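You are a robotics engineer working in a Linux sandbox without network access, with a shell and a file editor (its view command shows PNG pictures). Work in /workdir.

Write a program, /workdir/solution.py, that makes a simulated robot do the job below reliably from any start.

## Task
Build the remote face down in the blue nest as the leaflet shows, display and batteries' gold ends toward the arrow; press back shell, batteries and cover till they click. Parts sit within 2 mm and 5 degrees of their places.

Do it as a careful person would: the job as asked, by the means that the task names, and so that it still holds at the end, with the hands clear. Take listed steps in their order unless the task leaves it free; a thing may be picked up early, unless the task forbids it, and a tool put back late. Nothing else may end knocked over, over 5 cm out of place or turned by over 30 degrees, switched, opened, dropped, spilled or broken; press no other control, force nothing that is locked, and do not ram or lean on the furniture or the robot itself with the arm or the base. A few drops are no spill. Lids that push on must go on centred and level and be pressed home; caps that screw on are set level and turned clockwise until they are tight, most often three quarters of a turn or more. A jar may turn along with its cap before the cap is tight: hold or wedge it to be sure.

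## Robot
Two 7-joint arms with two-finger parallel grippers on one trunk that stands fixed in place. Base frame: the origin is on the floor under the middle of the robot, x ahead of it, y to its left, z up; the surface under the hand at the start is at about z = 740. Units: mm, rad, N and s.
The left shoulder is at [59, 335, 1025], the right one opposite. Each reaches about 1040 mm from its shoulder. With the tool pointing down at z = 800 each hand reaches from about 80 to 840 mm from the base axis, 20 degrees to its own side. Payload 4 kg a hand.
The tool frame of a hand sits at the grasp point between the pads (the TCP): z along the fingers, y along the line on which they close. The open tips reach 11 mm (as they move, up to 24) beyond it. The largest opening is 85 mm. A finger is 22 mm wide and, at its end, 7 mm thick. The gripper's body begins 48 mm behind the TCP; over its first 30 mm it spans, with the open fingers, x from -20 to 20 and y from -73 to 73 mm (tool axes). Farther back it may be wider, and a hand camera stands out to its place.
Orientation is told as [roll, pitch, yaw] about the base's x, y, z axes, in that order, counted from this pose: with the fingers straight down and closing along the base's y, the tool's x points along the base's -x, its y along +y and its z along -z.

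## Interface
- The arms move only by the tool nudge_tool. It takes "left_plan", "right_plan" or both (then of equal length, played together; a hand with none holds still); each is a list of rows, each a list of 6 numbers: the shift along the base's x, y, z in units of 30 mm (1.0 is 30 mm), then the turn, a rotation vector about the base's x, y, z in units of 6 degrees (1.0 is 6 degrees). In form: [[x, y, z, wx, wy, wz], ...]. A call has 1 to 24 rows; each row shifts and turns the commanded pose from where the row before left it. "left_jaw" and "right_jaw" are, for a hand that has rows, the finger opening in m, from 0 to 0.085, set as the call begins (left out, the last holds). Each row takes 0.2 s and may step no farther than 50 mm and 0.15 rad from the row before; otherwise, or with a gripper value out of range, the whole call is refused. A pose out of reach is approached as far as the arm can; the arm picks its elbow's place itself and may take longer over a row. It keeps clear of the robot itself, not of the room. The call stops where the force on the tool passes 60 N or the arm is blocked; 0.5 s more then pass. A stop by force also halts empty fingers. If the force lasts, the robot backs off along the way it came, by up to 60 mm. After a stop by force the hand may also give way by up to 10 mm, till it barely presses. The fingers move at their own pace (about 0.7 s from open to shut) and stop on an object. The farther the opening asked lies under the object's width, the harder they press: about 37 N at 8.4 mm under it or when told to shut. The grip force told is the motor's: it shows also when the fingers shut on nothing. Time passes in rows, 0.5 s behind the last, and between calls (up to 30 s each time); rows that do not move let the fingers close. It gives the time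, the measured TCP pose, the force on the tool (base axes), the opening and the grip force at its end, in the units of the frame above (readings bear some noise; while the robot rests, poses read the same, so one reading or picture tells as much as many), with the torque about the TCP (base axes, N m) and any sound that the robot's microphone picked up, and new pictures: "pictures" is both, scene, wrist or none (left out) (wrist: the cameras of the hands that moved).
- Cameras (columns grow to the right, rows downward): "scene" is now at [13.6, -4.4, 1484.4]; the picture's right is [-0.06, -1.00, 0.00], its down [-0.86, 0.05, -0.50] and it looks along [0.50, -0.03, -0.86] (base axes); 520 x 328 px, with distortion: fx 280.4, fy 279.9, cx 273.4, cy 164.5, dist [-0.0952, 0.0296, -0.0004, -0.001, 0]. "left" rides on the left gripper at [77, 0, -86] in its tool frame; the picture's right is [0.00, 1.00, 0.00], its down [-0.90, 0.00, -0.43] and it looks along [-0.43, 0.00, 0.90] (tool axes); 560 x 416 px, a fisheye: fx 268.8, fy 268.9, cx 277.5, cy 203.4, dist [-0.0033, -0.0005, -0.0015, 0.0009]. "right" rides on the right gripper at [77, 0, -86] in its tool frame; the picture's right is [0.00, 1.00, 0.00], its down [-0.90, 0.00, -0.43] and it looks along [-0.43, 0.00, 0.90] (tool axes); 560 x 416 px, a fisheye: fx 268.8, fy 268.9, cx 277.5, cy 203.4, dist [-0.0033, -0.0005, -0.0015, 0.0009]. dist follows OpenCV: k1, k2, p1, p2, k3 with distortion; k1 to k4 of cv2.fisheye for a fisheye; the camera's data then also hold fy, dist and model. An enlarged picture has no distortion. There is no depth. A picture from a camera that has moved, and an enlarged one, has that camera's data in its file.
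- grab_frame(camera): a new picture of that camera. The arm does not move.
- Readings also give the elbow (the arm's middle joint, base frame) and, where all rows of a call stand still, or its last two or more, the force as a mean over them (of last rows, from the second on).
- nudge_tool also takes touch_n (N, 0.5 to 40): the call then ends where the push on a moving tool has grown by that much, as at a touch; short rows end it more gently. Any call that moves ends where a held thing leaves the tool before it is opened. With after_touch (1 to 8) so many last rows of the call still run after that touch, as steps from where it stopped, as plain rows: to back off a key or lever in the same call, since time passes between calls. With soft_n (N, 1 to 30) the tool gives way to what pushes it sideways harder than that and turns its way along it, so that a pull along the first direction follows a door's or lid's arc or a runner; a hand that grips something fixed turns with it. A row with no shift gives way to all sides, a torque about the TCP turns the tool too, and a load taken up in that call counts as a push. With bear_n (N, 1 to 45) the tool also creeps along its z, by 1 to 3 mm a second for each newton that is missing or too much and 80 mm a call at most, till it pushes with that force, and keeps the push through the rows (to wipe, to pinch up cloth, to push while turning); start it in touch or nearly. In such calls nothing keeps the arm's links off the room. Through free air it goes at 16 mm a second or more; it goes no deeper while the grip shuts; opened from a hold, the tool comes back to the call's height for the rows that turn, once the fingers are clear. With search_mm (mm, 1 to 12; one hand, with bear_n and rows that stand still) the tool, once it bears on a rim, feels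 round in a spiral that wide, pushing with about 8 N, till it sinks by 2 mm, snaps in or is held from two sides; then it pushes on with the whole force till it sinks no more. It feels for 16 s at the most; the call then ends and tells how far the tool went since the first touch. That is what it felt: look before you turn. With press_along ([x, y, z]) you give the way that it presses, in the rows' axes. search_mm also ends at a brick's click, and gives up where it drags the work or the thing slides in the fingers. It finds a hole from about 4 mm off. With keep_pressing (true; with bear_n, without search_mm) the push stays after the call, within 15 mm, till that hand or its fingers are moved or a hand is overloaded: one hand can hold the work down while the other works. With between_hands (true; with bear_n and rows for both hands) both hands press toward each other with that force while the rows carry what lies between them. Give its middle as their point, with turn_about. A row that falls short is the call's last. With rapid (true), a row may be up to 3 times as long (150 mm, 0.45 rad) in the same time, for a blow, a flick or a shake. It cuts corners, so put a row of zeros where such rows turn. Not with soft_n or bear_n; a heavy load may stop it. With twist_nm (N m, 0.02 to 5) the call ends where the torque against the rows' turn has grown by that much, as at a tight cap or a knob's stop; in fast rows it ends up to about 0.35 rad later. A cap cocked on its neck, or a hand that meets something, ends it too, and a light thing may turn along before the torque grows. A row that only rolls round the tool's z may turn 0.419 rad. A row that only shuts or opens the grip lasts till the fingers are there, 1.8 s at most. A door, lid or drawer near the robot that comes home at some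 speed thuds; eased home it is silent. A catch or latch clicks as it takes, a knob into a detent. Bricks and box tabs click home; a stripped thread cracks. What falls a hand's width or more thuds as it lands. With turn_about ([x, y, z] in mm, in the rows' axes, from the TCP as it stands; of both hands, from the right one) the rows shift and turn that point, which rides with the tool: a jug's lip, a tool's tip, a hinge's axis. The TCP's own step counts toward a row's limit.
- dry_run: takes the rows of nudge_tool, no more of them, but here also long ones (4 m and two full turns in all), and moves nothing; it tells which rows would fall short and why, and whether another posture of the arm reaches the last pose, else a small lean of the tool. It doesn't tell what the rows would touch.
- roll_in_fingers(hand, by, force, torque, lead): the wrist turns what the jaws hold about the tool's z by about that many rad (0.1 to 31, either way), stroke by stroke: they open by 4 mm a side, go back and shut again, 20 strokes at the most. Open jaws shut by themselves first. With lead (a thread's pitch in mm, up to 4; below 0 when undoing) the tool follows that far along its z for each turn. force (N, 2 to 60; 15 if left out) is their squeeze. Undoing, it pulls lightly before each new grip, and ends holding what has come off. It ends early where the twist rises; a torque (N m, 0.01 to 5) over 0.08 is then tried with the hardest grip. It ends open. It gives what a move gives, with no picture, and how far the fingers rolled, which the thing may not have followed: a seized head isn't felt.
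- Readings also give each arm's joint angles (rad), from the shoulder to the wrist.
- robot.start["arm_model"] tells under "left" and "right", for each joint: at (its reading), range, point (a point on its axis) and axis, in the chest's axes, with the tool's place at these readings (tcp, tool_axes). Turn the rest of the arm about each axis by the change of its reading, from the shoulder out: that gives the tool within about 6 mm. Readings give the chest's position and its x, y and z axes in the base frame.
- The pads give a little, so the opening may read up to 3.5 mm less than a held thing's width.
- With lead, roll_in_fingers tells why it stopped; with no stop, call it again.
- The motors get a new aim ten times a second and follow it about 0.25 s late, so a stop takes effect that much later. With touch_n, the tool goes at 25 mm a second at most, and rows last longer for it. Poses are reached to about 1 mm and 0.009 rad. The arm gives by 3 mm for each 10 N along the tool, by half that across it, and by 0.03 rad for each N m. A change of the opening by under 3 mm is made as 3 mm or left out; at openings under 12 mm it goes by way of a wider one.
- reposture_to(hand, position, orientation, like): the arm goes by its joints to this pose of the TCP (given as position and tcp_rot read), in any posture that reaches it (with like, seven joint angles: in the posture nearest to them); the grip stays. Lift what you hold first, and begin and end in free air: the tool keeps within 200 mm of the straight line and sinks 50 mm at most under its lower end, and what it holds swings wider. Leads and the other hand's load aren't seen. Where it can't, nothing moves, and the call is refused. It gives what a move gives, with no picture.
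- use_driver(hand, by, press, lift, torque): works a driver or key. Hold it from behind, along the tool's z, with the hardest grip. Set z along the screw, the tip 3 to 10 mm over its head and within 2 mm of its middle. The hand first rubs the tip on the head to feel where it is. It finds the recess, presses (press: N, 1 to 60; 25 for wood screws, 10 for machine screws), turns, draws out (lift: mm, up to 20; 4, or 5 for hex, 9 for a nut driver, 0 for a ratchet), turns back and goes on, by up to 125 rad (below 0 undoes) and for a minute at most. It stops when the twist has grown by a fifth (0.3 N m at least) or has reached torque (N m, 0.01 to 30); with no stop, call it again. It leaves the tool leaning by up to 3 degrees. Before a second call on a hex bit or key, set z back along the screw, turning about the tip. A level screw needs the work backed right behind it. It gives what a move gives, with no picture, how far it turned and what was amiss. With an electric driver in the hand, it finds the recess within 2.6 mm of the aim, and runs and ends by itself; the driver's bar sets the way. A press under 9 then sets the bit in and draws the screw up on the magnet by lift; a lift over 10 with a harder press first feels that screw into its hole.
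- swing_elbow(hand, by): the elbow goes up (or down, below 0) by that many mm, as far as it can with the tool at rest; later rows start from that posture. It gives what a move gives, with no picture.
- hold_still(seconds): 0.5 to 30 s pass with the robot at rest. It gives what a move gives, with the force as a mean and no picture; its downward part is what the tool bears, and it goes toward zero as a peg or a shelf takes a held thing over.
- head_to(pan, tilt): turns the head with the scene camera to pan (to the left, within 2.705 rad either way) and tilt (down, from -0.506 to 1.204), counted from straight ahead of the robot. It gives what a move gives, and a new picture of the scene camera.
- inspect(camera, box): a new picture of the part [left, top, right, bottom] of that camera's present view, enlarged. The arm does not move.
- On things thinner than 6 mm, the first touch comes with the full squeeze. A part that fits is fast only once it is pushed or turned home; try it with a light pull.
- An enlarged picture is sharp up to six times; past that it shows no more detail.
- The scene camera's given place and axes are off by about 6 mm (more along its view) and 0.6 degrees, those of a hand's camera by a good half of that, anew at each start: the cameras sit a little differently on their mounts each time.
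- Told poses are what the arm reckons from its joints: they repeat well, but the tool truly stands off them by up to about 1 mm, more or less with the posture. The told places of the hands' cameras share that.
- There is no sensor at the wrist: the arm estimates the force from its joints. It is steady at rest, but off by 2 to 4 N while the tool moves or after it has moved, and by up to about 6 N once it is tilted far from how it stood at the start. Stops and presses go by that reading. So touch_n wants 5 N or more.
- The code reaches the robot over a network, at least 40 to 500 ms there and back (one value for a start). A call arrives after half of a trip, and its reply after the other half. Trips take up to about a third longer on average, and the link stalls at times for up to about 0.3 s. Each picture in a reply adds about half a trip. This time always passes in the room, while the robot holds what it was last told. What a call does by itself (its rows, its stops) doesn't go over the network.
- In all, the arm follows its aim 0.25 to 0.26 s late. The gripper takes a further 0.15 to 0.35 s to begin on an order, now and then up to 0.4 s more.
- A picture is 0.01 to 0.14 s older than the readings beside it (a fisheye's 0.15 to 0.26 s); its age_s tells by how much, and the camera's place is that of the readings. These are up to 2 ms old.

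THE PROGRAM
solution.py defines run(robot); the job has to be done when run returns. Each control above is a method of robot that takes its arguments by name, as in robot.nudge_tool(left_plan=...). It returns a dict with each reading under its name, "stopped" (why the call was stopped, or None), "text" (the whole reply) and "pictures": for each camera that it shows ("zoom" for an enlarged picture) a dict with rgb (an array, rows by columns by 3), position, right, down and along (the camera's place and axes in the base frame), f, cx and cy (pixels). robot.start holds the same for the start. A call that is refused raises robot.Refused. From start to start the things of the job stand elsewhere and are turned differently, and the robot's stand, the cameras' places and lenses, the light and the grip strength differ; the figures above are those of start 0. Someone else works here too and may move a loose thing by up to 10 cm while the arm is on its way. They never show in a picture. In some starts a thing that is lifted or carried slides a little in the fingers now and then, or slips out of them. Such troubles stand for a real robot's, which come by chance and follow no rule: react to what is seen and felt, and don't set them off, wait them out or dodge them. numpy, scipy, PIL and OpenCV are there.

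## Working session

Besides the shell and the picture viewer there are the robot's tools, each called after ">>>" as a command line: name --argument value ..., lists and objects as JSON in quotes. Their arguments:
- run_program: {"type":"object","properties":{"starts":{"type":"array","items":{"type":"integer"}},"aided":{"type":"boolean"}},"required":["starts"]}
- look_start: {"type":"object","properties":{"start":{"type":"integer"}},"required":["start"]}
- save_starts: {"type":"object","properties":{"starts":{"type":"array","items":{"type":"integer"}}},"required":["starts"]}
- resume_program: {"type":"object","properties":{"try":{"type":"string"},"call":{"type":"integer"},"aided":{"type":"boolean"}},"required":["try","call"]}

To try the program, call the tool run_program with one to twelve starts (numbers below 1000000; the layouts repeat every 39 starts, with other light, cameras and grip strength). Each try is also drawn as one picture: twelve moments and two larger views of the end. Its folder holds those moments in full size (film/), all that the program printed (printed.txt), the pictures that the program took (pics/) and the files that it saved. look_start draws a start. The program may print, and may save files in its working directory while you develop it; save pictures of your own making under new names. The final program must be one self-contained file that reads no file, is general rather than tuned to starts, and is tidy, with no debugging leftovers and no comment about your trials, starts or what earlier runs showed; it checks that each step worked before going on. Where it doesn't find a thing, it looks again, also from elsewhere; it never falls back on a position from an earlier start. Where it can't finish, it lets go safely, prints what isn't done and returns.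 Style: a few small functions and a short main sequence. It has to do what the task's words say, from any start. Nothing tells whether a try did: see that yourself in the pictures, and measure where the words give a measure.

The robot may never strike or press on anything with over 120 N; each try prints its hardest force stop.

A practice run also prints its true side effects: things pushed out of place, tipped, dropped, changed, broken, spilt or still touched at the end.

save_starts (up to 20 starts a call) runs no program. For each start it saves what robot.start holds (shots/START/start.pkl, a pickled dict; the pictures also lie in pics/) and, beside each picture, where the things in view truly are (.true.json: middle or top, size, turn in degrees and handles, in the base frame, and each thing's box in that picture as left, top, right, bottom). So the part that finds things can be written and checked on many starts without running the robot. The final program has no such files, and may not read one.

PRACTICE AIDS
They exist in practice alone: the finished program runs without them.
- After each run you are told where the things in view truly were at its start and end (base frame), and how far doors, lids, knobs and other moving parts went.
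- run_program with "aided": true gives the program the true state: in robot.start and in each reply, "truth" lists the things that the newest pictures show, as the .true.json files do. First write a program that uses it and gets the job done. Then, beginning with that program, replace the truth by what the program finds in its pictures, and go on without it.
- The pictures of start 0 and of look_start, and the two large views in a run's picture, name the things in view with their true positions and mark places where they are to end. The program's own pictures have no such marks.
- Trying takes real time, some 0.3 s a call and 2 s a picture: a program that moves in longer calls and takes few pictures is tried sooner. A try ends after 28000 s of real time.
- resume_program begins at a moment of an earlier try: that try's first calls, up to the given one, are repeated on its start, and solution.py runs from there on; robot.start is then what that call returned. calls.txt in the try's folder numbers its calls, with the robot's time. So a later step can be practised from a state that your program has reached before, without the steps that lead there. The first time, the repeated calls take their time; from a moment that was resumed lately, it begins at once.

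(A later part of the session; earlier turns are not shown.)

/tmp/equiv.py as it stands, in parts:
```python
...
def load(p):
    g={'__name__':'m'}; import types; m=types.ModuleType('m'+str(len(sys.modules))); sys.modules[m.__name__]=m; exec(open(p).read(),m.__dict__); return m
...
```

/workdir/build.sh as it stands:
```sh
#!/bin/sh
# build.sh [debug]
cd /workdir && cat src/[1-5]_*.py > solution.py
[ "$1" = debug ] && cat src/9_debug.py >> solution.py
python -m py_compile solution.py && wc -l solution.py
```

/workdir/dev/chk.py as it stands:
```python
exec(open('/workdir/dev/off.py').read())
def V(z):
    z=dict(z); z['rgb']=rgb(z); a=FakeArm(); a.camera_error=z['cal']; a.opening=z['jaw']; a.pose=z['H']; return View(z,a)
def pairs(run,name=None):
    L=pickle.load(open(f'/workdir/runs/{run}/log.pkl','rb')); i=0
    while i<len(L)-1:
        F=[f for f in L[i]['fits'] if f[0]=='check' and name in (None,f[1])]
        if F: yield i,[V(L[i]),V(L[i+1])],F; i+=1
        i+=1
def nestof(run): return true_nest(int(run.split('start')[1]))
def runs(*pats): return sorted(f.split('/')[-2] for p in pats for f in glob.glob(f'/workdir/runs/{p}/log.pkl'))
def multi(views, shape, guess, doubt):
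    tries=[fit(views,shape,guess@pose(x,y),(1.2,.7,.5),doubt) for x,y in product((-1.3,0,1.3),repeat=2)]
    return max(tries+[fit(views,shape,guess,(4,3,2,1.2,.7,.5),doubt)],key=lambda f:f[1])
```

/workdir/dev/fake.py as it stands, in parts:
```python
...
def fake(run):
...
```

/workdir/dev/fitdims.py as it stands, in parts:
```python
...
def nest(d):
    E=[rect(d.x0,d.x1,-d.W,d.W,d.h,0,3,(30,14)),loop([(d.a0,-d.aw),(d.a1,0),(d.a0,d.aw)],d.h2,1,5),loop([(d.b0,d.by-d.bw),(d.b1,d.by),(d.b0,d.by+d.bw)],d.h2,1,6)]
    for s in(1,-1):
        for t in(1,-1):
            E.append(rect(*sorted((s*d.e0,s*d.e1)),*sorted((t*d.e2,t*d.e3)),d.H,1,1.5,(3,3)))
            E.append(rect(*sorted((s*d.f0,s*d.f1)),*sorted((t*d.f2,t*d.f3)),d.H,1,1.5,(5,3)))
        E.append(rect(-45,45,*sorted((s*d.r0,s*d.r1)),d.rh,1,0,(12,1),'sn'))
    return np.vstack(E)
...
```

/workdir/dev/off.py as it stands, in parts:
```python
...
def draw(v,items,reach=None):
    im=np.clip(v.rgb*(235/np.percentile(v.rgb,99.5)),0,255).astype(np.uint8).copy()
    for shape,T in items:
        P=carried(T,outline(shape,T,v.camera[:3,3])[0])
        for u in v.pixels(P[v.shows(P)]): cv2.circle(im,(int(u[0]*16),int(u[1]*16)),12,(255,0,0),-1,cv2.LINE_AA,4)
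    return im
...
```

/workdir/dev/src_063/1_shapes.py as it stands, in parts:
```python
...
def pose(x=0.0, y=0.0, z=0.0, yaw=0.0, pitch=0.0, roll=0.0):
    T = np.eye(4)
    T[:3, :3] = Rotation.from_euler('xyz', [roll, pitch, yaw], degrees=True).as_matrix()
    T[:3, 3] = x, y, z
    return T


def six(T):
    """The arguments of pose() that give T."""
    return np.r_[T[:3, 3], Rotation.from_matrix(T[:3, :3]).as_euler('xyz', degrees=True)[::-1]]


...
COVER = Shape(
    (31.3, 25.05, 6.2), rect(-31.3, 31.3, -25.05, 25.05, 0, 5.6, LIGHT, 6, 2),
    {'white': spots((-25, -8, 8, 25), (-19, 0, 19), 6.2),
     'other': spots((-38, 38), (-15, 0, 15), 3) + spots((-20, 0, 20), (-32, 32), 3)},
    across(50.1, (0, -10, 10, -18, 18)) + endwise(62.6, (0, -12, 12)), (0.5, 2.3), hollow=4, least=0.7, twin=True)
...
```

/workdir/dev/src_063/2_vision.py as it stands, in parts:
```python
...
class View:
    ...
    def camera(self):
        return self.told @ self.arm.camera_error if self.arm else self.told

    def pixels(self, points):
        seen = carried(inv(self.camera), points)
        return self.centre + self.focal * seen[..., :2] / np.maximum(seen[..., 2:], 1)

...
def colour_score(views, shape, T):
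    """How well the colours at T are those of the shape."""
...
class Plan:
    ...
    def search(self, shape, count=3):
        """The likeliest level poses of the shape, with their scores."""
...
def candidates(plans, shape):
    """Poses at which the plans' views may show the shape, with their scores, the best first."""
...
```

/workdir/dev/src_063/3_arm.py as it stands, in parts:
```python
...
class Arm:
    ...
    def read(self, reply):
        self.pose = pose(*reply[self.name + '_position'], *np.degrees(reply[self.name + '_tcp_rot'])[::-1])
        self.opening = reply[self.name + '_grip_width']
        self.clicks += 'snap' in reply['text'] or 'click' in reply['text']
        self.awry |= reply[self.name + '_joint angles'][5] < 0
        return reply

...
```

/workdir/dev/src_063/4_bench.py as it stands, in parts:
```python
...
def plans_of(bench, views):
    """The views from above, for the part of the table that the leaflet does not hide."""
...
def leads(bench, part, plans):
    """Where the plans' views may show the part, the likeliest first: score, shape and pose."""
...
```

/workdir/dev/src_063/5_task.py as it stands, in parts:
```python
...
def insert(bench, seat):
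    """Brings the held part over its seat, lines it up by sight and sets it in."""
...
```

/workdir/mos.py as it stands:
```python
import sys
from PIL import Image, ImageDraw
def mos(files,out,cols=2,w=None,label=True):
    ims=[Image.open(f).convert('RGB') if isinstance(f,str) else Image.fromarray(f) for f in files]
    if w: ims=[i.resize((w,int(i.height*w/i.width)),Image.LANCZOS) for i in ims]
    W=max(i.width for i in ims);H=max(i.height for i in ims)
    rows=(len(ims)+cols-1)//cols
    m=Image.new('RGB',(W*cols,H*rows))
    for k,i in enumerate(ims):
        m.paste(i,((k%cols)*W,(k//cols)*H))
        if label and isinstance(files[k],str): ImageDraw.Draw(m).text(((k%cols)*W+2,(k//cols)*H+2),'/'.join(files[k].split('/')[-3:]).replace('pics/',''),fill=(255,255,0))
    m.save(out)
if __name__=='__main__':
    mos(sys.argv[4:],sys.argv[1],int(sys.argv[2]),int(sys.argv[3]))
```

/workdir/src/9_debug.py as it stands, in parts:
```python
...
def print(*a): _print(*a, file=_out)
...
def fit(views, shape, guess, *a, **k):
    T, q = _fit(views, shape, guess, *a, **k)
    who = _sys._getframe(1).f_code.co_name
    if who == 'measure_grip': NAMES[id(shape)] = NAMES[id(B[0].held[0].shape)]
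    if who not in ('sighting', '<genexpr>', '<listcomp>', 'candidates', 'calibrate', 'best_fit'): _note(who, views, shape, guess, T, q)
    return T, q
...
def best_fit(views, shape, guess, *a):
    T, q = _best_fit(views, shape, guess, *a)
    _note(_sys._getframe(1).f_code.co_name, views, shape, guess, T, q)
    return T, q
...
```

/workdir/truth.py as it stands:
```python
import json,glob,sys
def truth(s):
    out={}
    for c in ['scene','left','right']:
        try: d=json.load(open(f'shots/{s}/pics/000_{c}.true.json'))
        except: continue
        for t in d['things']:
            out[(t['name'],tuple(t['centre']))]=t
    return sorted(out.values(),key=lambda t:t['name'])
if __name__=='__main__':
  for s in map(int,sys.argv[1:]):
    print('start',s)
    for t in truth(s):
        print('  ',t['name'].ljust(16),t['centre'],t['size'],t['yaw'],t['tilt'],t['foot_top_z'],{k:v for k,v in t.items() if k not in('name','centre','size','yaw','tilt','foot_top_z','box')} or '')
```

```bash
cd /workdir && cat src/2_vision.py
```

```text
# ---------------------------------------------------------------- seeing


def soft(value, low, high):
    return np.clip((value - low) / (high - low), 0, 1)


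def sample(image, pixels):
    return cv2.remap(image, pixels.astype(np.float32), None, cv2.INTER_LINEAR, borderMode=cv2.BORDER_REPLICATE)


class View:
    """An enlarged picture, with the camera that took it and, for a hand's camera, the arm."""

    def __init__(self, picture, arm=None):
        self.arm, self.rgb = arm, picture['rgb']
        self.focal, self.centre = picture['f'], np.array([picture['cx'], picture['cy']])
        self.told = camera_pose(picture)
        self.smooth = cv2.GaussianBlur(self.rgb.astype(np.float32) + 8, (0, 0), 1.0)
        self.light = np.log(self.smooth)
        self.clear = np.pad(np.ones(np.subtract(self.rgb.shape[:2], 10), np.uint8), 5)
        if arm:
            self.hand, self.opening = arm.pose, arm.opening

    @property
    def camera(self):
        return self.told @ self.arm.camera_error if self.arm else self.told

    def pixels(self, points):
        seen = carried(inv(self.camera), points)
        return self.centre + self.focal * seen[..., :2] / np.maximum(seen[..., 2:], 1)

    def shows(self, points):
        """Which points lie in the picture and not behind the gripper or a blanked thing."""
        column, row = np.moveaxis(self.pixels(points).clip(0, np.array(self.clear.shape[::-1]) - 1).astype(int), -1, 0)
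        clear = self.clear[row, column] > 0
        if self.arm:
            eye = carried(inv(self.hand), self.camera[:3, 3])
            ray = carried(inv(self.hand), points) - eye
            for x in (-12, 12):
                share = (x - eye[0]) / np.maximum(ray[..., 0], 1e-3)
                gap, z = self.opening / 2 - abs(eye[1] + share * ray[..., 1]), eye[2] + share * ray[..., 2]
                between = (gap > np.where(z > 15, min(8, self.opening / 8), 0.7)) & (z < 42)
                clear &= (share > 1) | (z < -tip(self.opening) - 1) | between
        return clear

    def blank(self, shape, T):
        """Leaves out what lies behind a thing from now on."""
        length, width, height = np.add(shape.size, 1)
        corners = product((-length, length), (-width, width), (shape.underside[0, 2], height))
        cv2.fillConvexPoly(self.clear, cv2.convexHull(self.pixels(carried(T, list(corners))).astype(np.int32)), 0)

    @cached_property
    def tints(self):
        """Red and blue against green, and lightness, all counted from the table's."""
        red, green, blue = np.moveaxis(self.light, 2, 0)
        tints = np.dstack([red - green, blue - green, (red + green + blue) / 3])
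        table = tints[(abs(tints[..., 0] + 0.18) < 0.1) & (abs(tints[..., 1] + 0.1) < 0.07)]
        return tints - (np.median(table, 0) if len(table) > 3000 else [-0.18, -0.1, np.median(tints[..., 2])])


def camera_pose(picture):
    left, _, right = np.linalg.svd(np.column_stack([picture['right'], picture['down'], picture['along']]))
    T = pose(*picture['position'])
    T[:3, :3] = left @ right
    return T


def colour_share(tints, colour):
    """From 0 to 1, how surely the tints are of that colour."""
    red, blue, light = np.moveaxis(tints, -1, 0)
    tests = {
        'other': lambda: 1 - tests['white'](),
        'white': lambda: soft(np.hypot(red - 0.15, blue - 0.1), 0.11, 0.06) * soft(light, -0.3, 0.1),
        'grey': lambda: soft(np.hypot(red - 0.09, blue - 0.16), 0.1, 0.05) * soft(light, -0.3, -0.05),
        'pale': lambda: soft(np.hypot(red - 0.055, blue - 0.06), 0.07, 0.035) * soft(light, -0.4, -0.15),
        'dark': lambda: soft(light, -0.1, -0.3),
        'blue': lambda: soft(blue - red, 0.25, 0.45) * soft(blue, 0.2, 0.3),
        'green': lambda: soft(red + blue, -0.05, -0.25) * soft(red, 0.1, 0),
        'gold': lambda: soft(red - blue, 0.4, 0.7) * soft(2 * red + 1.6 * blue, 0.1, -0.1),
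        'orange': lambda: soft(red - blue, 0.3, 0.55) * soft(red, 0.3, 0.4) * soft(2 * red + 1.6 * blue, 0, 0.2),
        'red': lambda: soft(red, 0.3, 0.55) * soft(blue, -0.1, 0.05)}
    return tests[colour]().astype(np.float32)


def outline(shape, T, eye):
    """The edge samples as they stand out for an eye: points and tangents in the part's frame, and shades.
    Where a side shows as so thin a strip that its two edges cannot be told apart, they are left out."""
    eye = carried(inv(T), eye)
    roll = pose(roll=np.degrees(np.arctan2(-eye[1], eye[2])) if shape.rolls else 0)[:3, :3]
    eye = eye @ roll
    x, y, low, high, nx, ny, shade = shape.edges.T
    strip = (nx * (eye[0] - x) + ny * (eye[1] - y)) * (high - low) / eye[2]
    plain = (strip < 0.3) | (strip > 1.1) | (shade >= RED)
    points, tangents = np.c_[x, y, np.where(strip > 0, low, high)], np.c_[-ny, nx, 0 * nx]
    return points[plain] @ roll.T, tangents[plain] @ roll.T, shade[plain].astype(int)


def peak(curves, merit):
    """For each curve, the place and height of its summit of most merit; the height is 0 where it has none."""
    before, here, after = curves[:, :-2], curves[:, 1:-1], curves[:, 2:]
    merit = merit[:, 1:-1] * (here >= before) * (here >= after)
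    best = np.arange(len(curves)), merit.argmax(1)
    before, here, after = before[best], here[best], after[best]
    fraction = np.clip((before - after) / np.minimum(before - 2 * here + after, -1e-6) / 2, -0.5, 0.5)
    return best[1] + 1 + fraction, here * (merit[best] > 0)


def match(view, shape, T, reach):
    """Seeks each edge sample within reach of where T puts it. Gives the samples in view, the pixels at which they
    were found, their normals per mm and how clear they were."""
    points, tangents, shade = outline(shape, T, view.camera[:3, 3])
    shown = view.shows(carried(T, points))
    if shown.sum() < 3:
        return np.zeros((0, 3)), np.zeros((0, 2)), np.zeros((0, 2)), np.zeros(0)
    points, tangents, shade = points[shown], tangents[shown], shade[shown]
    pixels = view.pixels(carried(T, points))
    along = view.pixels(carried(T, points + tangents)) - pixels
    along /= norm(along, axis=1, keepdims=True)
    inward = np.c_[along[:, 1], -along[:, 0]]
    scale = view.focal / carried(inv(view.camera) @ T, points)[:, 2].clip(20)
    span = int(reach * np.median(scale)) + 4
    steps = np.arange(-span, span + 1)
    tracks = pixels[:, None] + inward[:, None] * steps[:, None]
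    profile = sum(sample(view.smooth, tracks + aside * along[:, None]) for aside in (-1.5, 0, 1.5)) / 3
    slope = np.gradient(np.log(profile), axis=1)
    strength = np.where(shade[:, None] == ANY, norm(slope, axis=2) / 1.5, (slope * CONTRASTS[shade, None]).sum(2))
    rough, height = peak(strength, np.sqrt(strength.clip(0, 0.15)) * np.exp(-(steps / span) ** 2))
    steep = norm(np.gradient(profile, axis=1), axis=2)
    near = (abs(steps + span - rough[:, None]) < 0.7 * scale[:, None] + 1) * steep
    fine, found = peak(steep, near)
    shift = np.where(found > 0, fine, rough) - span
    return points, pixels + inward * shift[:, None], inward / scale[:, None], soft(height, 0.008, 0.03)


def misses(view, T, matched):
    """By how many mm the samples miss the edges that were found."""
    points, pixels, normals, _ = matched
    return ((view.pixels(carried(T, points)) - pixels) * normals).sum(1)


def solve(errors, weights, start, doubt, slack):
    """Least squares that ignores errors far beyond slack, with a pull of the unknowns toward 0 within doubt."""
    x, doubt = np.array(start, float), np.array(doubt, float)
    now = errors(x)
    slopes = np.column_stack([(errors(x + step) - now) / 0.01 for step in np.eye(len(x)) * 0.01])
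    for widen in (4, 2, 1, 1):
        trusted = slopes.T * (weights / (1 + (now / slack / widen) ** 2) / (slack + 0.25) ** 2)
        step = -np.linalg.solve(trusted @ slopes + np.diag(doubt ** -2.0), trusted @ now + x / doubt ** 2)
        x, now = x + step, now + slopes @ step
    return x


def fit(views, shape, guess, reaches, doubt, shift=(0, 0)):
    """The pose that lays the shape's edges on those in the views, and the share of them that then agree."""
    x = np.r_[shift, 0, 0, 0, 0]
    for reach in reaches:
        matches = [match(view, shape, guess @ pose(*x), reach) for view in views]

        def errors(x):
            T = guess @ pose(*x)
            return np.concatenate([misses(view, T, matched) for view, matched in zip(views, matches)])
        weights = np.concatenate([matched[3] for matched in matches])
        x = solve(errors, weights, x, doubt, reach / 3)
    agree = weights * soft(abs(errors(x)), 0.7, 0.35)
    return guess @ pose(*x), agree.sum() / max(len(agree), len(shape.edges) / 2)


def best_fit(views, shape, guess, doubt):
    """The best of several fits round the guess, since a single one may catch on a neighbouring edge."""
    fits = [fit(views, shape, guess, (1.2, 0.7, 0.5), doubt, shift) for shift in product((0, 1.3, -1.3), repeat=2)]
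    return max(fits + [fit(views, shape, guess, (4, 3, 2, 1.2, 0.7, 0.5), doubt)], key=lambda found: found[1])


def calibrate(arm, views, nest):
    """Finds how the hand's camera sits on its mount from several views of the nest. Gives the nest's pose."""
    def sighting(view):
        fits = [fit([view], NEST, nest, (10, 6, 3, 1.5, 0.8), (15, 15, 8, 5, 1, 1), shift)
                for shift in product((0, 11, -11), repeat=2)]
        return max(fits, key=lambda found: found[1])[0]

    def errors(x):
        arm.camera_error, T = pose(*x[:6]), nest @ pose(x[6], x[7], 0, x[8])
        return np.concatenate([misses(view, T, matched) for view, matched in zip(views, matches)])
    x, seen = np.zeros(9), [sighting(view) for view in views]
    for reach, slack in ((0.8, 3), (1.5, 1.5), (0.8, 0.8), (0.5, 0.5)):
        matches = [match(view, NEST, T, reach) for view, T in zip(views, seen)]
        weights = np.concatenate([matched[3] for matched in matches])
        x = solve(errors, weights, x, (4, 4, 4, 0.5, 0.5, 0.5, 20, 20, 9), slack)
        arm.camera_error, seen = pose(*x[:6]), [nest @ pose(x[6], x[7], 0, x[8])] * len(views)
    if min(fit([view], NEST, seen[0], (1.2, 0.5), (1, 1, 1, 0.3, 0.1, 0.1))[1] for view in views) < 0.35:
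        raise Setback(f'the views of the {arm.name} camera do not agree')
    return seen[0]


def colour_score(views, shape, T):
    """How well the colours at T are those of the shape."""
    scores = []
    for colour, points in shape.colours.items():
        points = carried(T, points)
        shares = [colour_share(sample(view.tints, view.pixels(points)[None])[0], colour)[view.shows(points)]
                  for view in views]
        scores.append(max(share.sum() / len(points) for share in shares))
    return np.prod(scores)


class Plan:
    """A view redrawn from straight above at 1 mm a pixel, with how strongly edges run in each of 16 directions."""
    HALF, LEVEL = 330, TABLE + 11

    def __init__(self, view, allowed):
        self.view = view
        ray = view.camera[:3, :3] @ [*(np.array(view.rgb.shape[1::-1]) / 2 - view.centre) / view.focal, 1]
        self.corner = (view.camera[:3, 3] + ray * (self.LEVEL - view.camera[2, 3]) / ray[2])[:2] - self.HALF
        cells = np.moveaxis(np.mgrid[:2 * self.HALF, :2 * self.HALF], 0, 2)
        points = np.dstack([cells + self.corner, np.full(cells.shape[:2], self.LEVEL)])
        pixels, self.shown = view.pixels(points), view.shows(points)
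        self.allowed = self.shown & allowed(view.camera[:3, 3], points)
        self.tints = sample(view.tints, pixels)
        light = sample(view.light, pixels)
        slope = np.stack([cv2.Sobel(light, -1, 0, 1), cv2.Sobel(light, -1, 1, 0)], -1) / 8
        steepest = np.take_along_axis(slope, norm(slope, axis=3).argmax(2)[..., None, None], 2)[:, :, 0]
        self.edges = np.stack([self.directions(slope.mean(2), False), self.directions(steepest, True)])

    def directions(self, slope, either_way):
        size = norm(slope, axis=2)
        clear, layers = soft(size, 0.015, 0.06) * self.shown, []
        for turn in np.arange(16) * np.pi / 8:
            facing = -(slope @ np.float32([np.cos(turn), np.sin(turn)])) / (size + 1e-6)
            layer = clear * soft(abs(facing) if either_way else facing, 0.8, 0.96)
            layers.append(cv2.GaussianBlur(cv2.dilate(np.uint8(255 * layer), np.ones((3, 3))), (0, 0), 1.0))
        return np.stack(layers)

    def search(self, shape, count=3):
        """The likeliest level poses of the shape, with their scores."""
        size = 2 * self.HALF
        shares = {colour: cv2.blur(colour_share(self.tints, colour) * self.allowed, (3, 3)) for colour in shape.colours}
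        main, anchor = next(iter(shape.colours.items()))
        anchor = np.mean(anchor, 0)[:2]
        blot = max(3, int(np.ptp(shape.colours[main], axis=0).min(initial=99, where=[True, True, False])))
        cells = 2 * np.argwhere(cv2.blur(shares[main], (blot, blot))[::2, ::2] > 0.3)
        if not len(cells):
            return []
        cells = cells[::1 + len(cells) // 8000] @ [size, 1]
        edges = shape.edges[::1 + len(shape.edges) // 100]
        yaws = np.arange(0, 180 if shape.twin else 360, np.clip(250 / max(shape.size[:2]), 4, 10))
        scores = np.zeros((len(yaws), len(cells)))
        for score, yaw in zip(scores, yaws):
            turn = pose(yaw=yaw)[:2, :2]

            def taken(image, points, layers=0):
                offsets = np.round((points[:, :2] - anchor) @ turn.T).astype(int) @ [size, 1] + layers * size * size
                return image.ravel().take(cells[:, None] + offsets, mode='clip').mean(1)
            facing = np.degrees(np.arctan2(edges[:, 5], edges[:, 4])) + yaw + 180 * (edges[:, 6] == DARK)
            layers = np.round(facing / 22.5).astype(int) % 16 + 16 * ~np.isin(edges[:, 6], (LIGHT, DARK))
            score += taken(self.edges, edges, layers) / 255
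            score += sum(taken(shares[c], np.array(p)) for c, p in shape.colours.items()) / len(shares) / 2
        found = []
        for _ in range(count):
            i, j = np.unravel_index(scores.argmax(), scores.shape)
            at = pose(*(self.corner + divmod(cells[j], size)), self.LEVEL - shape.edges[:, 3].mean(), yaws[i])
            found.append((scores[i, j], at @ pose(*-anchor)))
            near = np.hypot(cells // size - cells[j] // size, cells % size - cells[j] % size) < 12
            scores[np.ix_(abs((yaws - yaws[i] + 180) % 360 - 180) < 30, near)] = 0
        return found


def candidates(plans, shape):
    """Poses at which the plans' views may show the shape, with their scores, the best first."""
    views, found = [plan.view for plan in plans], []
    hits = sorted(((score, T, plan.view) for plan in plans for score, T in plan.search(shape)), key=lambda hit: -hit[0])
    for _, T, view in hits[:12]:
        ray = T[:3, 3] - view.camera[:3, 3]
        near = [v for v in views if v.shows(carried(T, shape.edges[:, :3])).mean() > 0.5] or [view]
        guesses = [pose(*ray * (TABLE + height - T[2, 3]) / ray[2]) @ T for height in (1, 7, 13, 19)]
        fits = [fit(near, shape, guess, (4, 3, 2, 1.2, 0.7), (5, 5, 4, 8, shape.sway, shape.sway)) for guess in guesses]
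        T, agreement = max(fits, key=lambda fitted: fitted[1])
        if TABLE - 6 < T[2, 3] < TABLE + 42 and tilt(T) < 40:
            found.append((agreement * (0.3 + 0.7 * colour_score(near, shape, T)), T))
    return sorted(found, key=lambda candidate: -candidate[0])
```

```bash
cd /workdir && cat dev/fake.py; cat show.py; ./build.sh debug; cat > dev/t_cover.py <<'EOF'
import sys; sys.path.insert(0,'/workdir'); sys.path.insert(0,'/workdir/dev')
exec(open('/workdir/dev/fake.py').read())
EOF
python show.py 064_start179 4 400 0 1 2 3 4 5 6 7 8 9 13 14
```

```text
"""fake(RUN) -> a Bench as after take_stock, from the debug log"""
exec(open('/workdir/dev/chk.py').read())
import re
def fake(run):
    txt=open(f'/workdir/runs/{run}/dbg.txt').read()
    nums=lambda s:[float(x) for x in s.split()]
    class R: start=None
    R.start={'pictures':{'left':None,'right':None},'text':''}
    for h,s in (('left',1),('right',-1)): R.start.update({h+'_position':[370,280*s,1020],h+'_tcp_rot':[0,0,.3*s],h+'_grip_width':85,h+'_joint angles':[0,0,0,0,0,1,0]})
    b=Bench(R)
    m=re.search(r'^nest \[(.*?)\] leaflet \[(.*?)\]',txt,re.M); b.nest=b.shell=pose(*nums(m[1])); b.leaflet=b.nest@pose(*nums(m[2]))
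    for p in b.parts:
        m=re.search(r'^    '+p.name+r' (\w+) \[(.*?)\]',txt,re.M)
        if m: p.shape=globals()[m[1]]; p.pose=b.nest@pose(*nums(m[2]))
    return b
def at_end(run):
    b=fake(run); s=pickle.load(open(f'/workdir/runs/{run}/state.pkl','rb'))
    b.nest=b.shell=s['nest']; b.leaflet=s['leaflet']
    for p,(n,T) in zip(b.parts,s['parts']): p.shape,p.pose=globals()[n],T
    return b
import pickle,sys
import numpy as np, cv2
from mos import mos
run=sys.argv[1]; L=pickle.load(open(f'runs/{run}/log.pkl','rb'))
cols=int(sys.argv[2]); w=int(sys.argv[3])
sel=sys.argv[4:]
exec(open('/workdir/dev/off.py').read())
def g(i,z):
    z=dict(z); z['rgb']=rgb(z)
    if z.get('fits'):
        a=FakeArm(); a.camera_error=z['cal']; a.opening=z['jaw']; a.pose=z['H']
        last={n:(globals()[n],T) for who,n,T,q,g0 in sorted(z['fits'],key=lambda f:f[3]) if n}
        im=draw(View(z,a),list(last.values()))
        cv2.putText(im,f"{i} {z.get('tag','')}",(4,20),0,0.7,(255,255,0),2); return im
    im=np.clip(z['rgb']*(235/np.percentile(z['rgb'],99.5)),0,255).astype(np.uint8).copy()
    cv2.putText(im,f"{i} {z.get('tag','')}",(4,20),0,0.7,(255,255,0),2); return im
idx=[]
for s in sel:
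    if ':' in s: a,b=s.split(':'); idx+=list(range(len(L)))[int(a or 0):int(b) if b else None]
    elif s.lstrip('-').isdigit(): idx.append(int(s))
    else: idx+=[i for i,z in enumerate(L) if s in z.get('tag','')]
mos([g(i,L[i]) for i in idx or range(len(L))],'/tmp/m.png',cols,w)
1655 solution.py
```

View /tmp/m.png

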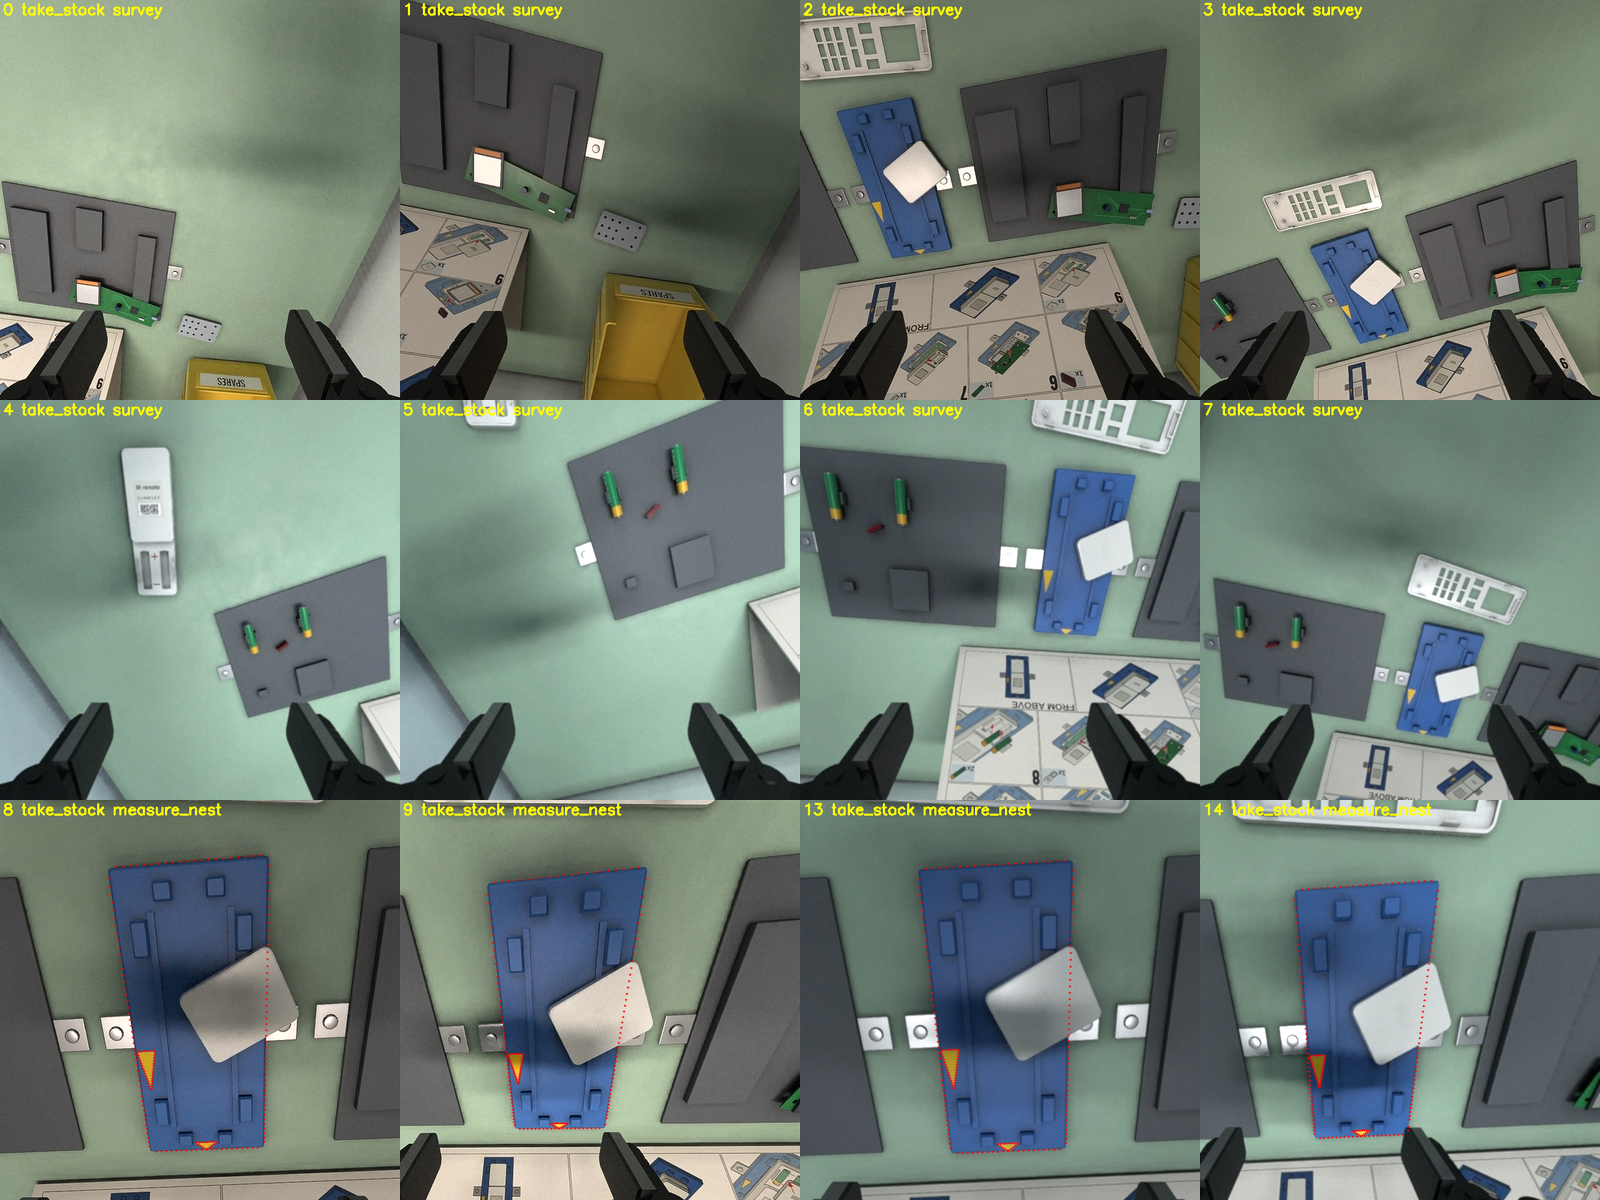

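```bash
cd /workdir && cat dev/chk.py dev/off.py; cat dev/t_flip3.py
```

```text
exec(open('/workdir/dev/off.py').read())
def V(z):
    z=dict(z); z['rgb']=rgb(z); a=FakeArm(); a.camera_error=z['cal']; a.opening=z['jaw']; a.pose=z['H']; return View(z,a)
def pairs(run,name=None):
    L=pickle.load(open(f'/workdir/runs/{run}/log.pkl','rb')); i=0
    while i<len(L)-1:
        F=[f for f in L[i]['fits'] if f[0]=='check' and name in (None,f[1])]
        if F: yield i,[V(L[i]),V(L[i+1])],F; i+=1
        i+=1
def nestof(run): return true_nest(int(run.split('start')[1]))
def runs(*pats): return sorted(f.split('/')[-2] for p in pats for f in glob.glob(f'/workdir/runs/{p}/log.pkl'))
def multi(views, shape, guess, doubt):
    tries=[fit(views,shape,guess@pose(x,y),(1.2,.7,.5),doubt) for x,y in product((-1.3,0,1.3),repeat=2)]
    return max(tries+[fit(views,shape,guess,(4,3,2,1.2,.7,.5),doubt)],key=lambda f:f[1])
"""offline helpers: load the real source without the task, and logged pictures as Views"""
import sys, glob, pickle, time
sys.path.insert(0,'/workdir')
for f in ('1_shapes','2_vision','3_arm','4_bench','5_task'): exec(open(f'/workdir/src/{f}.py').read())
from truth import truth
from mos import mos
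np.set_printoptions(suppress=True,linewidth=200,precision=2)
MOUNT=pose(-77,0,86); MOUNT[:3,:3]=np.array([[0,1,0],[.9026,0,.4305],[.4305,0,-.9026]]).T
class FakeArm:
    def __init__(s): s.mount=MOUNT; s.camera_error=np.eye(4); s.opening=85
def rgb(z): return z['rgb'] if z['rgb'].ndim==3 else cv2.imdecode(z['rgb'],1)
def views(path,arms=None,keep=lambda z:True):
    arms=arms or {'left':FakeArm(),'right':FakeArm()}; V=[]
    for z in pickle.load(open(path,'rb')):
        if not keep(z): continue
        a=arms.get(z.get('hand'))
        if a: a.opening=z.get('jaw',85); a.pose=camera_pose(z)@inv(MOUNT)
        z['rgb']=rgb(z)
        if 'cal' in z and a: a.pose=z['H']; a.camera_error=z['cal']
        v=View(z,a); v.z=z; V.append(v)
    return V,arms
def true_nest(s):
    b1=max([t for t in truth(s%39) if t['name']=='small battery'],key=lambda t:t['centre'][1])
    return pose(b1['centre'][0]+48,b1['centre'][1]+215.7,752)
def draw(v,items,reach=None):
    im=np.clip(v.rgb*(235/np.percentile(v.rgb,99.5)),0,255).astype(np.uint8).copy()
    for shape,T in items:
        P=carried(T,outline(shape,T,v.camera[:3,3])[0])
        for u in v.pixels(P[v.shows(P)]): cv2.circle(im,(int(u[0]*16),int(u[1]*16)),12,(255,0,0),-1,cv2.LINE_AA,4)
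    return im
SH={'front shell':FRONT,'back shell':BACK,'rubber keypad':KEYPAD,'display':DISPLAY,'circuit board':BOARD,'battery cover':COVER,'infrared window':WINDOW,'small battery':BATTERY}
exec(open('/workdir/dev/fake.py').read())
def V(L,i):
    z=dict(L[i]); z['rgb']=rgb(z); a=FakeArm(); a.camera_error=z['cal']; a.opening=z['jaw']; a.pose=z['H']; return View(z,a)
def show(b,L,s): 
    d=b.parts[1]; d.pose=None
    return [(round(float(sc),2),'D' if sh is DISPLAY else 'U',six(inv(b.nest)@T).round().astype(int).tolist()) for sc,sh,T in leads(b,d,plans_of(b,[V(L,i) for i in s]))][:3]
run='057_start85'; b=at_end(run); L=pickle.load(open(f'runs/{run}/log.pkl','rb'))
for s in [(51,52),(53,54),range(59,67)]: print(run,s,show(b,L,s))
for f in sorted(glob.glob('runs/05[789]_start*')+glob.glob('runs/060_start*')):
    run=f[5:]; b=fake(run); L=pickle.load(open(f'runs/{run}/log.pkl','rb'))
    print(run,show(b,L,range(8)),flush=True)
```

```bash
cd /workdir && cat > dev/t_cover.py <<'EOF'
exec(open('/workdir/dev/fake.py').read())
run='064_start179'; b=fake(run); L=pickle.load(open(f'runs/{run}/log.pkl','rb'))
cal=pickle.load(open(f'runs/{run}/state.pkl','rb'))['cal']
def VV(i):
    z=dict(L[i]); z['cal']=cal[z['hand']=='right']; return V(z)
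vs=[VV(i) for i in range(8)]; plans=plans_of(b,vs)
rel=lambda T:six(inv(b.nest)@T).round(1)
for i,p in enumerate(plans):
    for s,T in p.search(COVER): print(i,round(s,2),rel(T))
for s,T in candidates(plans,COVER): print(round(s,2),rel(T), fit(vs,COVER,T,(0.7,),(1,1,1,1,1,1))[1], [round(float(colour_score([v],COVER,T)),2) for v in vs])
c=b.parts[8]; c.pose=None
for s,sh,T in leads(b,c,plans): print('lead',round(s,2),rel(T))
EOF
python dev/t_cover.py
```

```text
0 0.93 [ 96.  394.7  -6.6  80.    0.    0. ]
0 0.77 [ 64.3 224.6  -6.6  88.    0.    0. ]
0 0.75 [103.9 402.7  -6.6 175.8   0.    0. ]
1 0.96 [ 98.5 396.1  -6.6  80.    0.    0. ]
1 0.92 [ 45.  195.9  -6.6  88.    0.    0. ]
1 0.88 [ 52.9 226.   -6.6  80.    0.    0. ]
2 1.44 [-16.9  26.4  -6.6 119.9   0.    0. ]
2 1.28 [-146.8    0.1   -6.6   80.     0.     0. ]
2 1.09 [-148.8  -19.9   -6.6   88.     0.     0. ]
3 1.45 [-11.9  24.9  -6.6 119.9   0.    0. ]
3 1.37 [-153.7  -37.4   -6.6   88.     0.     0. ]
3 1.29 [-149.8   -1.4   -6.6   80.     0.     0. ]
4 1.32 [-173.8 -383.7   -6.6  159.9    0.     0. ]
4 1.26 [-225.9 -365.9   -6.6  159.9    0.     0. ]
4 1.23 [-261.9 -353.9   -6.6  159.9    0.     0. ]
5 0.5 [   0.6 -352.6   -6.6    8.1    0.     0. ]
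5 0.5 [   2.6 -352.6   -6.6  175.8    0.     0. ]
5 0.47 [-163.4 -378.9   -6.6   72.     0.     0. ]
6 1.44 [-13.8  30.2  -6.6 119.9   0.    0. ]
6 0.94 [-15.6 -73.8  -6.6   0.1   0.    0. ]
6 0.92 [ 16.4 -73.7  -6.6   0.1   0.    0. ]
7 1.5 [-11.5  29.8  -6.6 119.9   0.    0. ]
7 1.32 [-153.4  -42.5   -6.6   88.     0.     0. ]
7 1.31 [-149.4   -6.5   -6.6   88.     0.     0. ]
0.82 [-263.4 -356.2  -10.7  161.8   -0.2   -0.4] 1.0 [0.0, 0.0, 0.0, 0.0, 0.74, 0.0, 0.0, 0.0]
0.75 [-174.6 -382.6   -5.2  161.8   -1.6   -0.7] 0.7469930278740932 [0.0, 0.0, 0.0, 0.0, 0.71, 0.1, 0.0, 0.0]
0.64 [-225.7 -366.1   -1.6  161.2   -3.7    2.9] 0.8053844808412548 [0.0, 0.0, 0.0, 0.0, 0.71, 0.0, 0.0, 0.0]
0.51 [-152.3  -40.    -7.4   84.7   11.     1.2] 0.48592378413852183 [0.0, 0.0, 0.32, 0.72, 0.0, 0.0, 0.14, 0.49]
0.42 [-149.7   -3.6  -11.5   83.5   -3.4    4.9] 0.5033777494781959 [0.0, 0.0, 0.56, 0.79, 0.0, 0.0, 0.21, 0.55]
0.42 [-152.9  -39.7  -11.9   84.7   -0.1    1.7] 0.5677634704243392 [0.0, 0.0, 0.34, 0.76, 0.0, 0.0, 0.14, 0.72]
0.41 [-149.7   -4.4  -11.3   84.9    1.2    5.5] 0.589837792167054 [0.0, 0.0, 0.5, 0.61, 0.0, 0.0, 0.21, 0.63]
0.41 [-150.    -4.1  -12.6   83.5   -3.4    3.9] 0.5005375059915473 [0.0, 0.0, 0.59, 0.8, 0.0, 0.0, 0.21, 0.54]
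0.36 [-15.6  26.4   3.1 116.3   6.9   8.1] 0.3867093177076827 [0.0, 0.0, 0.92, 0.92, 0.0, 0.0, 0.92, 0.92]
0.36 [-15.6  26.4   3.1 116.3   6.9   8.1] 0.38752937535414944 [0.0, 0.0, 0.92, 0.92, 0.0, 0.0, 0.92, 0.92]
0.36 [-15.6  26.4   3.1 116.2   6.9   8.1] 0.38723186337347776 [0.0, 0.0, 0.92, 0.92, 0.0, 0.0, 0.92, 0.92]
0.36 [-15.6  26.4   3.1 116.2   6.9   8.1] 0.3865512953569759 [0.0, 0.0, 0.92, 0.92, 0.0, 0.0, 0.92, 0.92]
lead 0.41 [-263.4 -356.2  -10.7  161.8   -0.2   -0.4]
lead 0.38 [-174.6 -382.6   -5.2  161.8   -1.6   -0.7]
lead 0.36 [-15.6  26.4   3.1 116.3   6.9   8.1]
lead 0.32 [-225.7 -366.1   -1.6  161.2   -3.7    2.9]
lead 0.25 [-152.3  -40.    -7.4   84.7   11.     1.2]
lead 0.21 [-149.7   -3.6  -11.5   83.5   -3.4    4.9]
```

```bash
cd /workdir && cat >> dev/t_cover.py <<'EOF'
G=b.nest@pose(-14.4,27.7,0,116)
near=[vs[i] for i in (2,3,6,7)]
for name,vv in (('all',near),('left',near[:2]),('right',near[2:]),('nestL',[VV(8),VV(9),VV(10)]),('nestR',[VV(13),VV(14),VV(15)])):
    T,q=best_fit(vv,COVER,G,(5,5,4,8,10,10)); print(name,round(q,2),rel(T))
    T2,q=fit(vv,COVER,G,(4,3,2,1.2,.7),(5,5,4,8,10,10)); print('  plain',round(q,2),rel(T2))
T,q=best_fit([VV(8),VV(9),VV(10)],COVER,G,(5,5,4,8,10,10))
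ims=[]
for v in near+[VV(8),VV(13)]:
    im=draw(v,[(COVER,T)]); u=v.pixels(T[:3,3]).astype(int); r=int(50*v.focal/norm(v.camera[:3,3]-T[:3,3])); ims.append(cv2.resize(im[max(0,u[1]-r):u[1]+r,max(0,u[0]-r):u[0]+r],(500,500),interpolation=cv2.INTER_CUBIC))
mos(ims,'/tmp/m.png',3,500)
EOF
python dev/t_cover.py | tail -10
```

```text
all 0.44 [-15.4  26.1   1.8 116.2   4.4   5.1]
  plain 0.38 [-15.6  26.4   3.1 116.3   7.    8. ]
left 0.63 [-16.4  27.    1.4 116.1   1.7   9.1]
  plain 0.62 [-16.4  26.8   1.5 116.2   1.6   9.3]
right 0.75 [-14.8  27.    1.9 115.9   6.9   8.1]
  plain 0.76 [-14.8  27.    1.8 115.8   7.2   8. ]
nestL 0.91 [-15.1  27.1   0.5 115.9   4.8   2.9]
  plain 0.9 [-15.1  27.1   0.5 116.    4.8   3.1]
nestR 0.89 [-15.1  26.9   0.5 116.3   6.1   2.3]
  plain 0.89 [-15.1  26.9   0.5 116.3   6.1   2.2]
```

View /tmp/m.png

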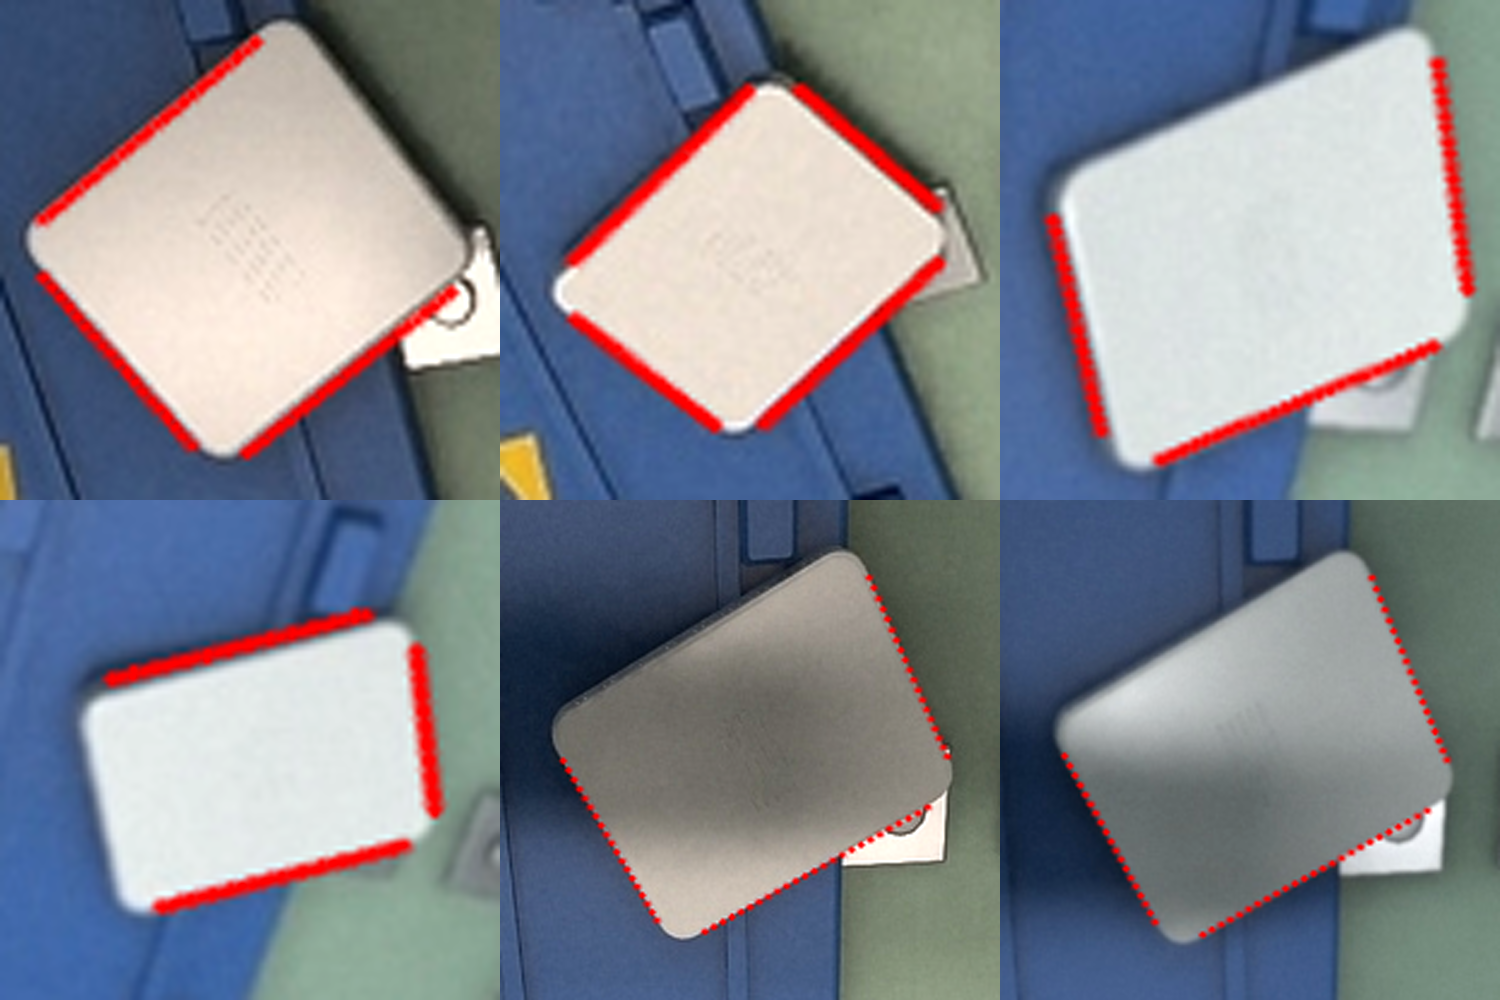

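```bash
cd /workdir && cat truth.py | head -30; ls runs | grep -E "^0(3[7-9]|4[01]|5[2789]|6[04])_" | wc -l; python - <<'EOF'
import sys; sys.path.insert(0,'/workdir')
from truth import truth
print(truth(23))
EOF
```

```text
import json,glob,sys
def truth(s):
    out={}
    for c in ['scene','left','right']:
        try: d=json.load(open(f'shots/{s}/pics/000_{c}.true.json'))
        except: continue
        for t in d['things']:
            out[(t['name'],tuple(t['centre']))]=t
    return sorted(out.values(),key=lambda t:t['name'])
if __name__=='__main__':
  for s in map(int,sys.argv[1:]):
    print('start',s)
    for t in truth(s):
        print('  ',t['name'].ljust(16),t['centre'],t['size'],t['yaw'],t['tilt'],t['foot_top_z'],{k:v for k,v in t.items() if k not in('name','centre','size','yaw','tilt','foot_top_z','box')} or '')
76
[{'name': 'back shell', 'centre': [407.0, -408.0, 749.0], 'size': [50.0, 153.0, 17.0], 'yaw': 72.0, 'tilt': 0, 'foot_top_z': [740.0, 757.0], 'box': [191, -11, 267, 118]}, {'name': 'battery cover', 'centre': [610.0, -12.0, 755.0], 'size': [50.0, 63.0, 6.0], 'yaw': -154.0, 'tilt': 6, 'foot_top_z': [748.0, 762.0], 'box': [463, 187, 491, 227]}, {'name': 'circuit board', 'centre': [690.0, 219.0, 758.0], 'size': [43.0, 138.0, 12.0], 'yaw': -14.0, 'tilt': 0, 'foot_top_z': [752.0, 765.0], 'box': [514, 223, 548, 255]}, {'name': 'display', 'centre': [675.0, 175.0, 754.0], 'size': [38.0, 44.0, 5.0], 'yaw': -90.0, 'tilt': 1, 'foot_top_z': [752.0, 757.0], 'box': [517, 225, 534, 245]}, {'name': 'front shell', 'centre': [477.0, -38.0, 744.0], 'size': [50.0, 153.0, 8.0], 'yaw': -5.0, 'tilt': 0, 'foot_top_z': [740.0, 748.0], 'box': [436, 96, 516, 152]}, {'name': 'infrared window', 'centre': [605.0, -290.0, 749.0], 'size': [18.0, 4.0, 11.0], 'yaw': -66.0, 'tilt':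 0, 'foot_top_z': [744.0, 755.0], 'box': [313, 198, 327, 209]}, {'name': 'leaflet', 'centre': [846.0, 22.0, 873.0], 'size': [420.0, 193.0, 265.0], 'yaw': -90.0, 'tilt': 0, 'foot_top_z': [740.0, 1005.0], 'box': [332, 245, 579, 459]}, {'name': 'rubber keypad', 'centre': [724.0, 358.0, 743.0], 'size': [42.0, 67.0, 6.0], 'yaw': -8.0, 'tilt': 0, 'foot_top_z': [740.0, 746.0], 'box': [543, 235, 561, 255]}, {'name': 'small battery', 'centre': [577.0, -256.0, 757.0], 'size': [10.0, 44.0, 10.0], 'yaw': -90.0, 'tilt': 10, 'foot_top_z': [751.0, 763.0], 'box': [341, 170, 353, 202]}, {'name': 'small battery', 'centre': [577.0, -331.0, 757.0], 'size': [10.0, 44.0, 10.0], 'yaw': -90.0, 'tilt': 10, 'foot_top_z': [751.0, 763.0], 'box': [287, 170, 296, 202]}]
```

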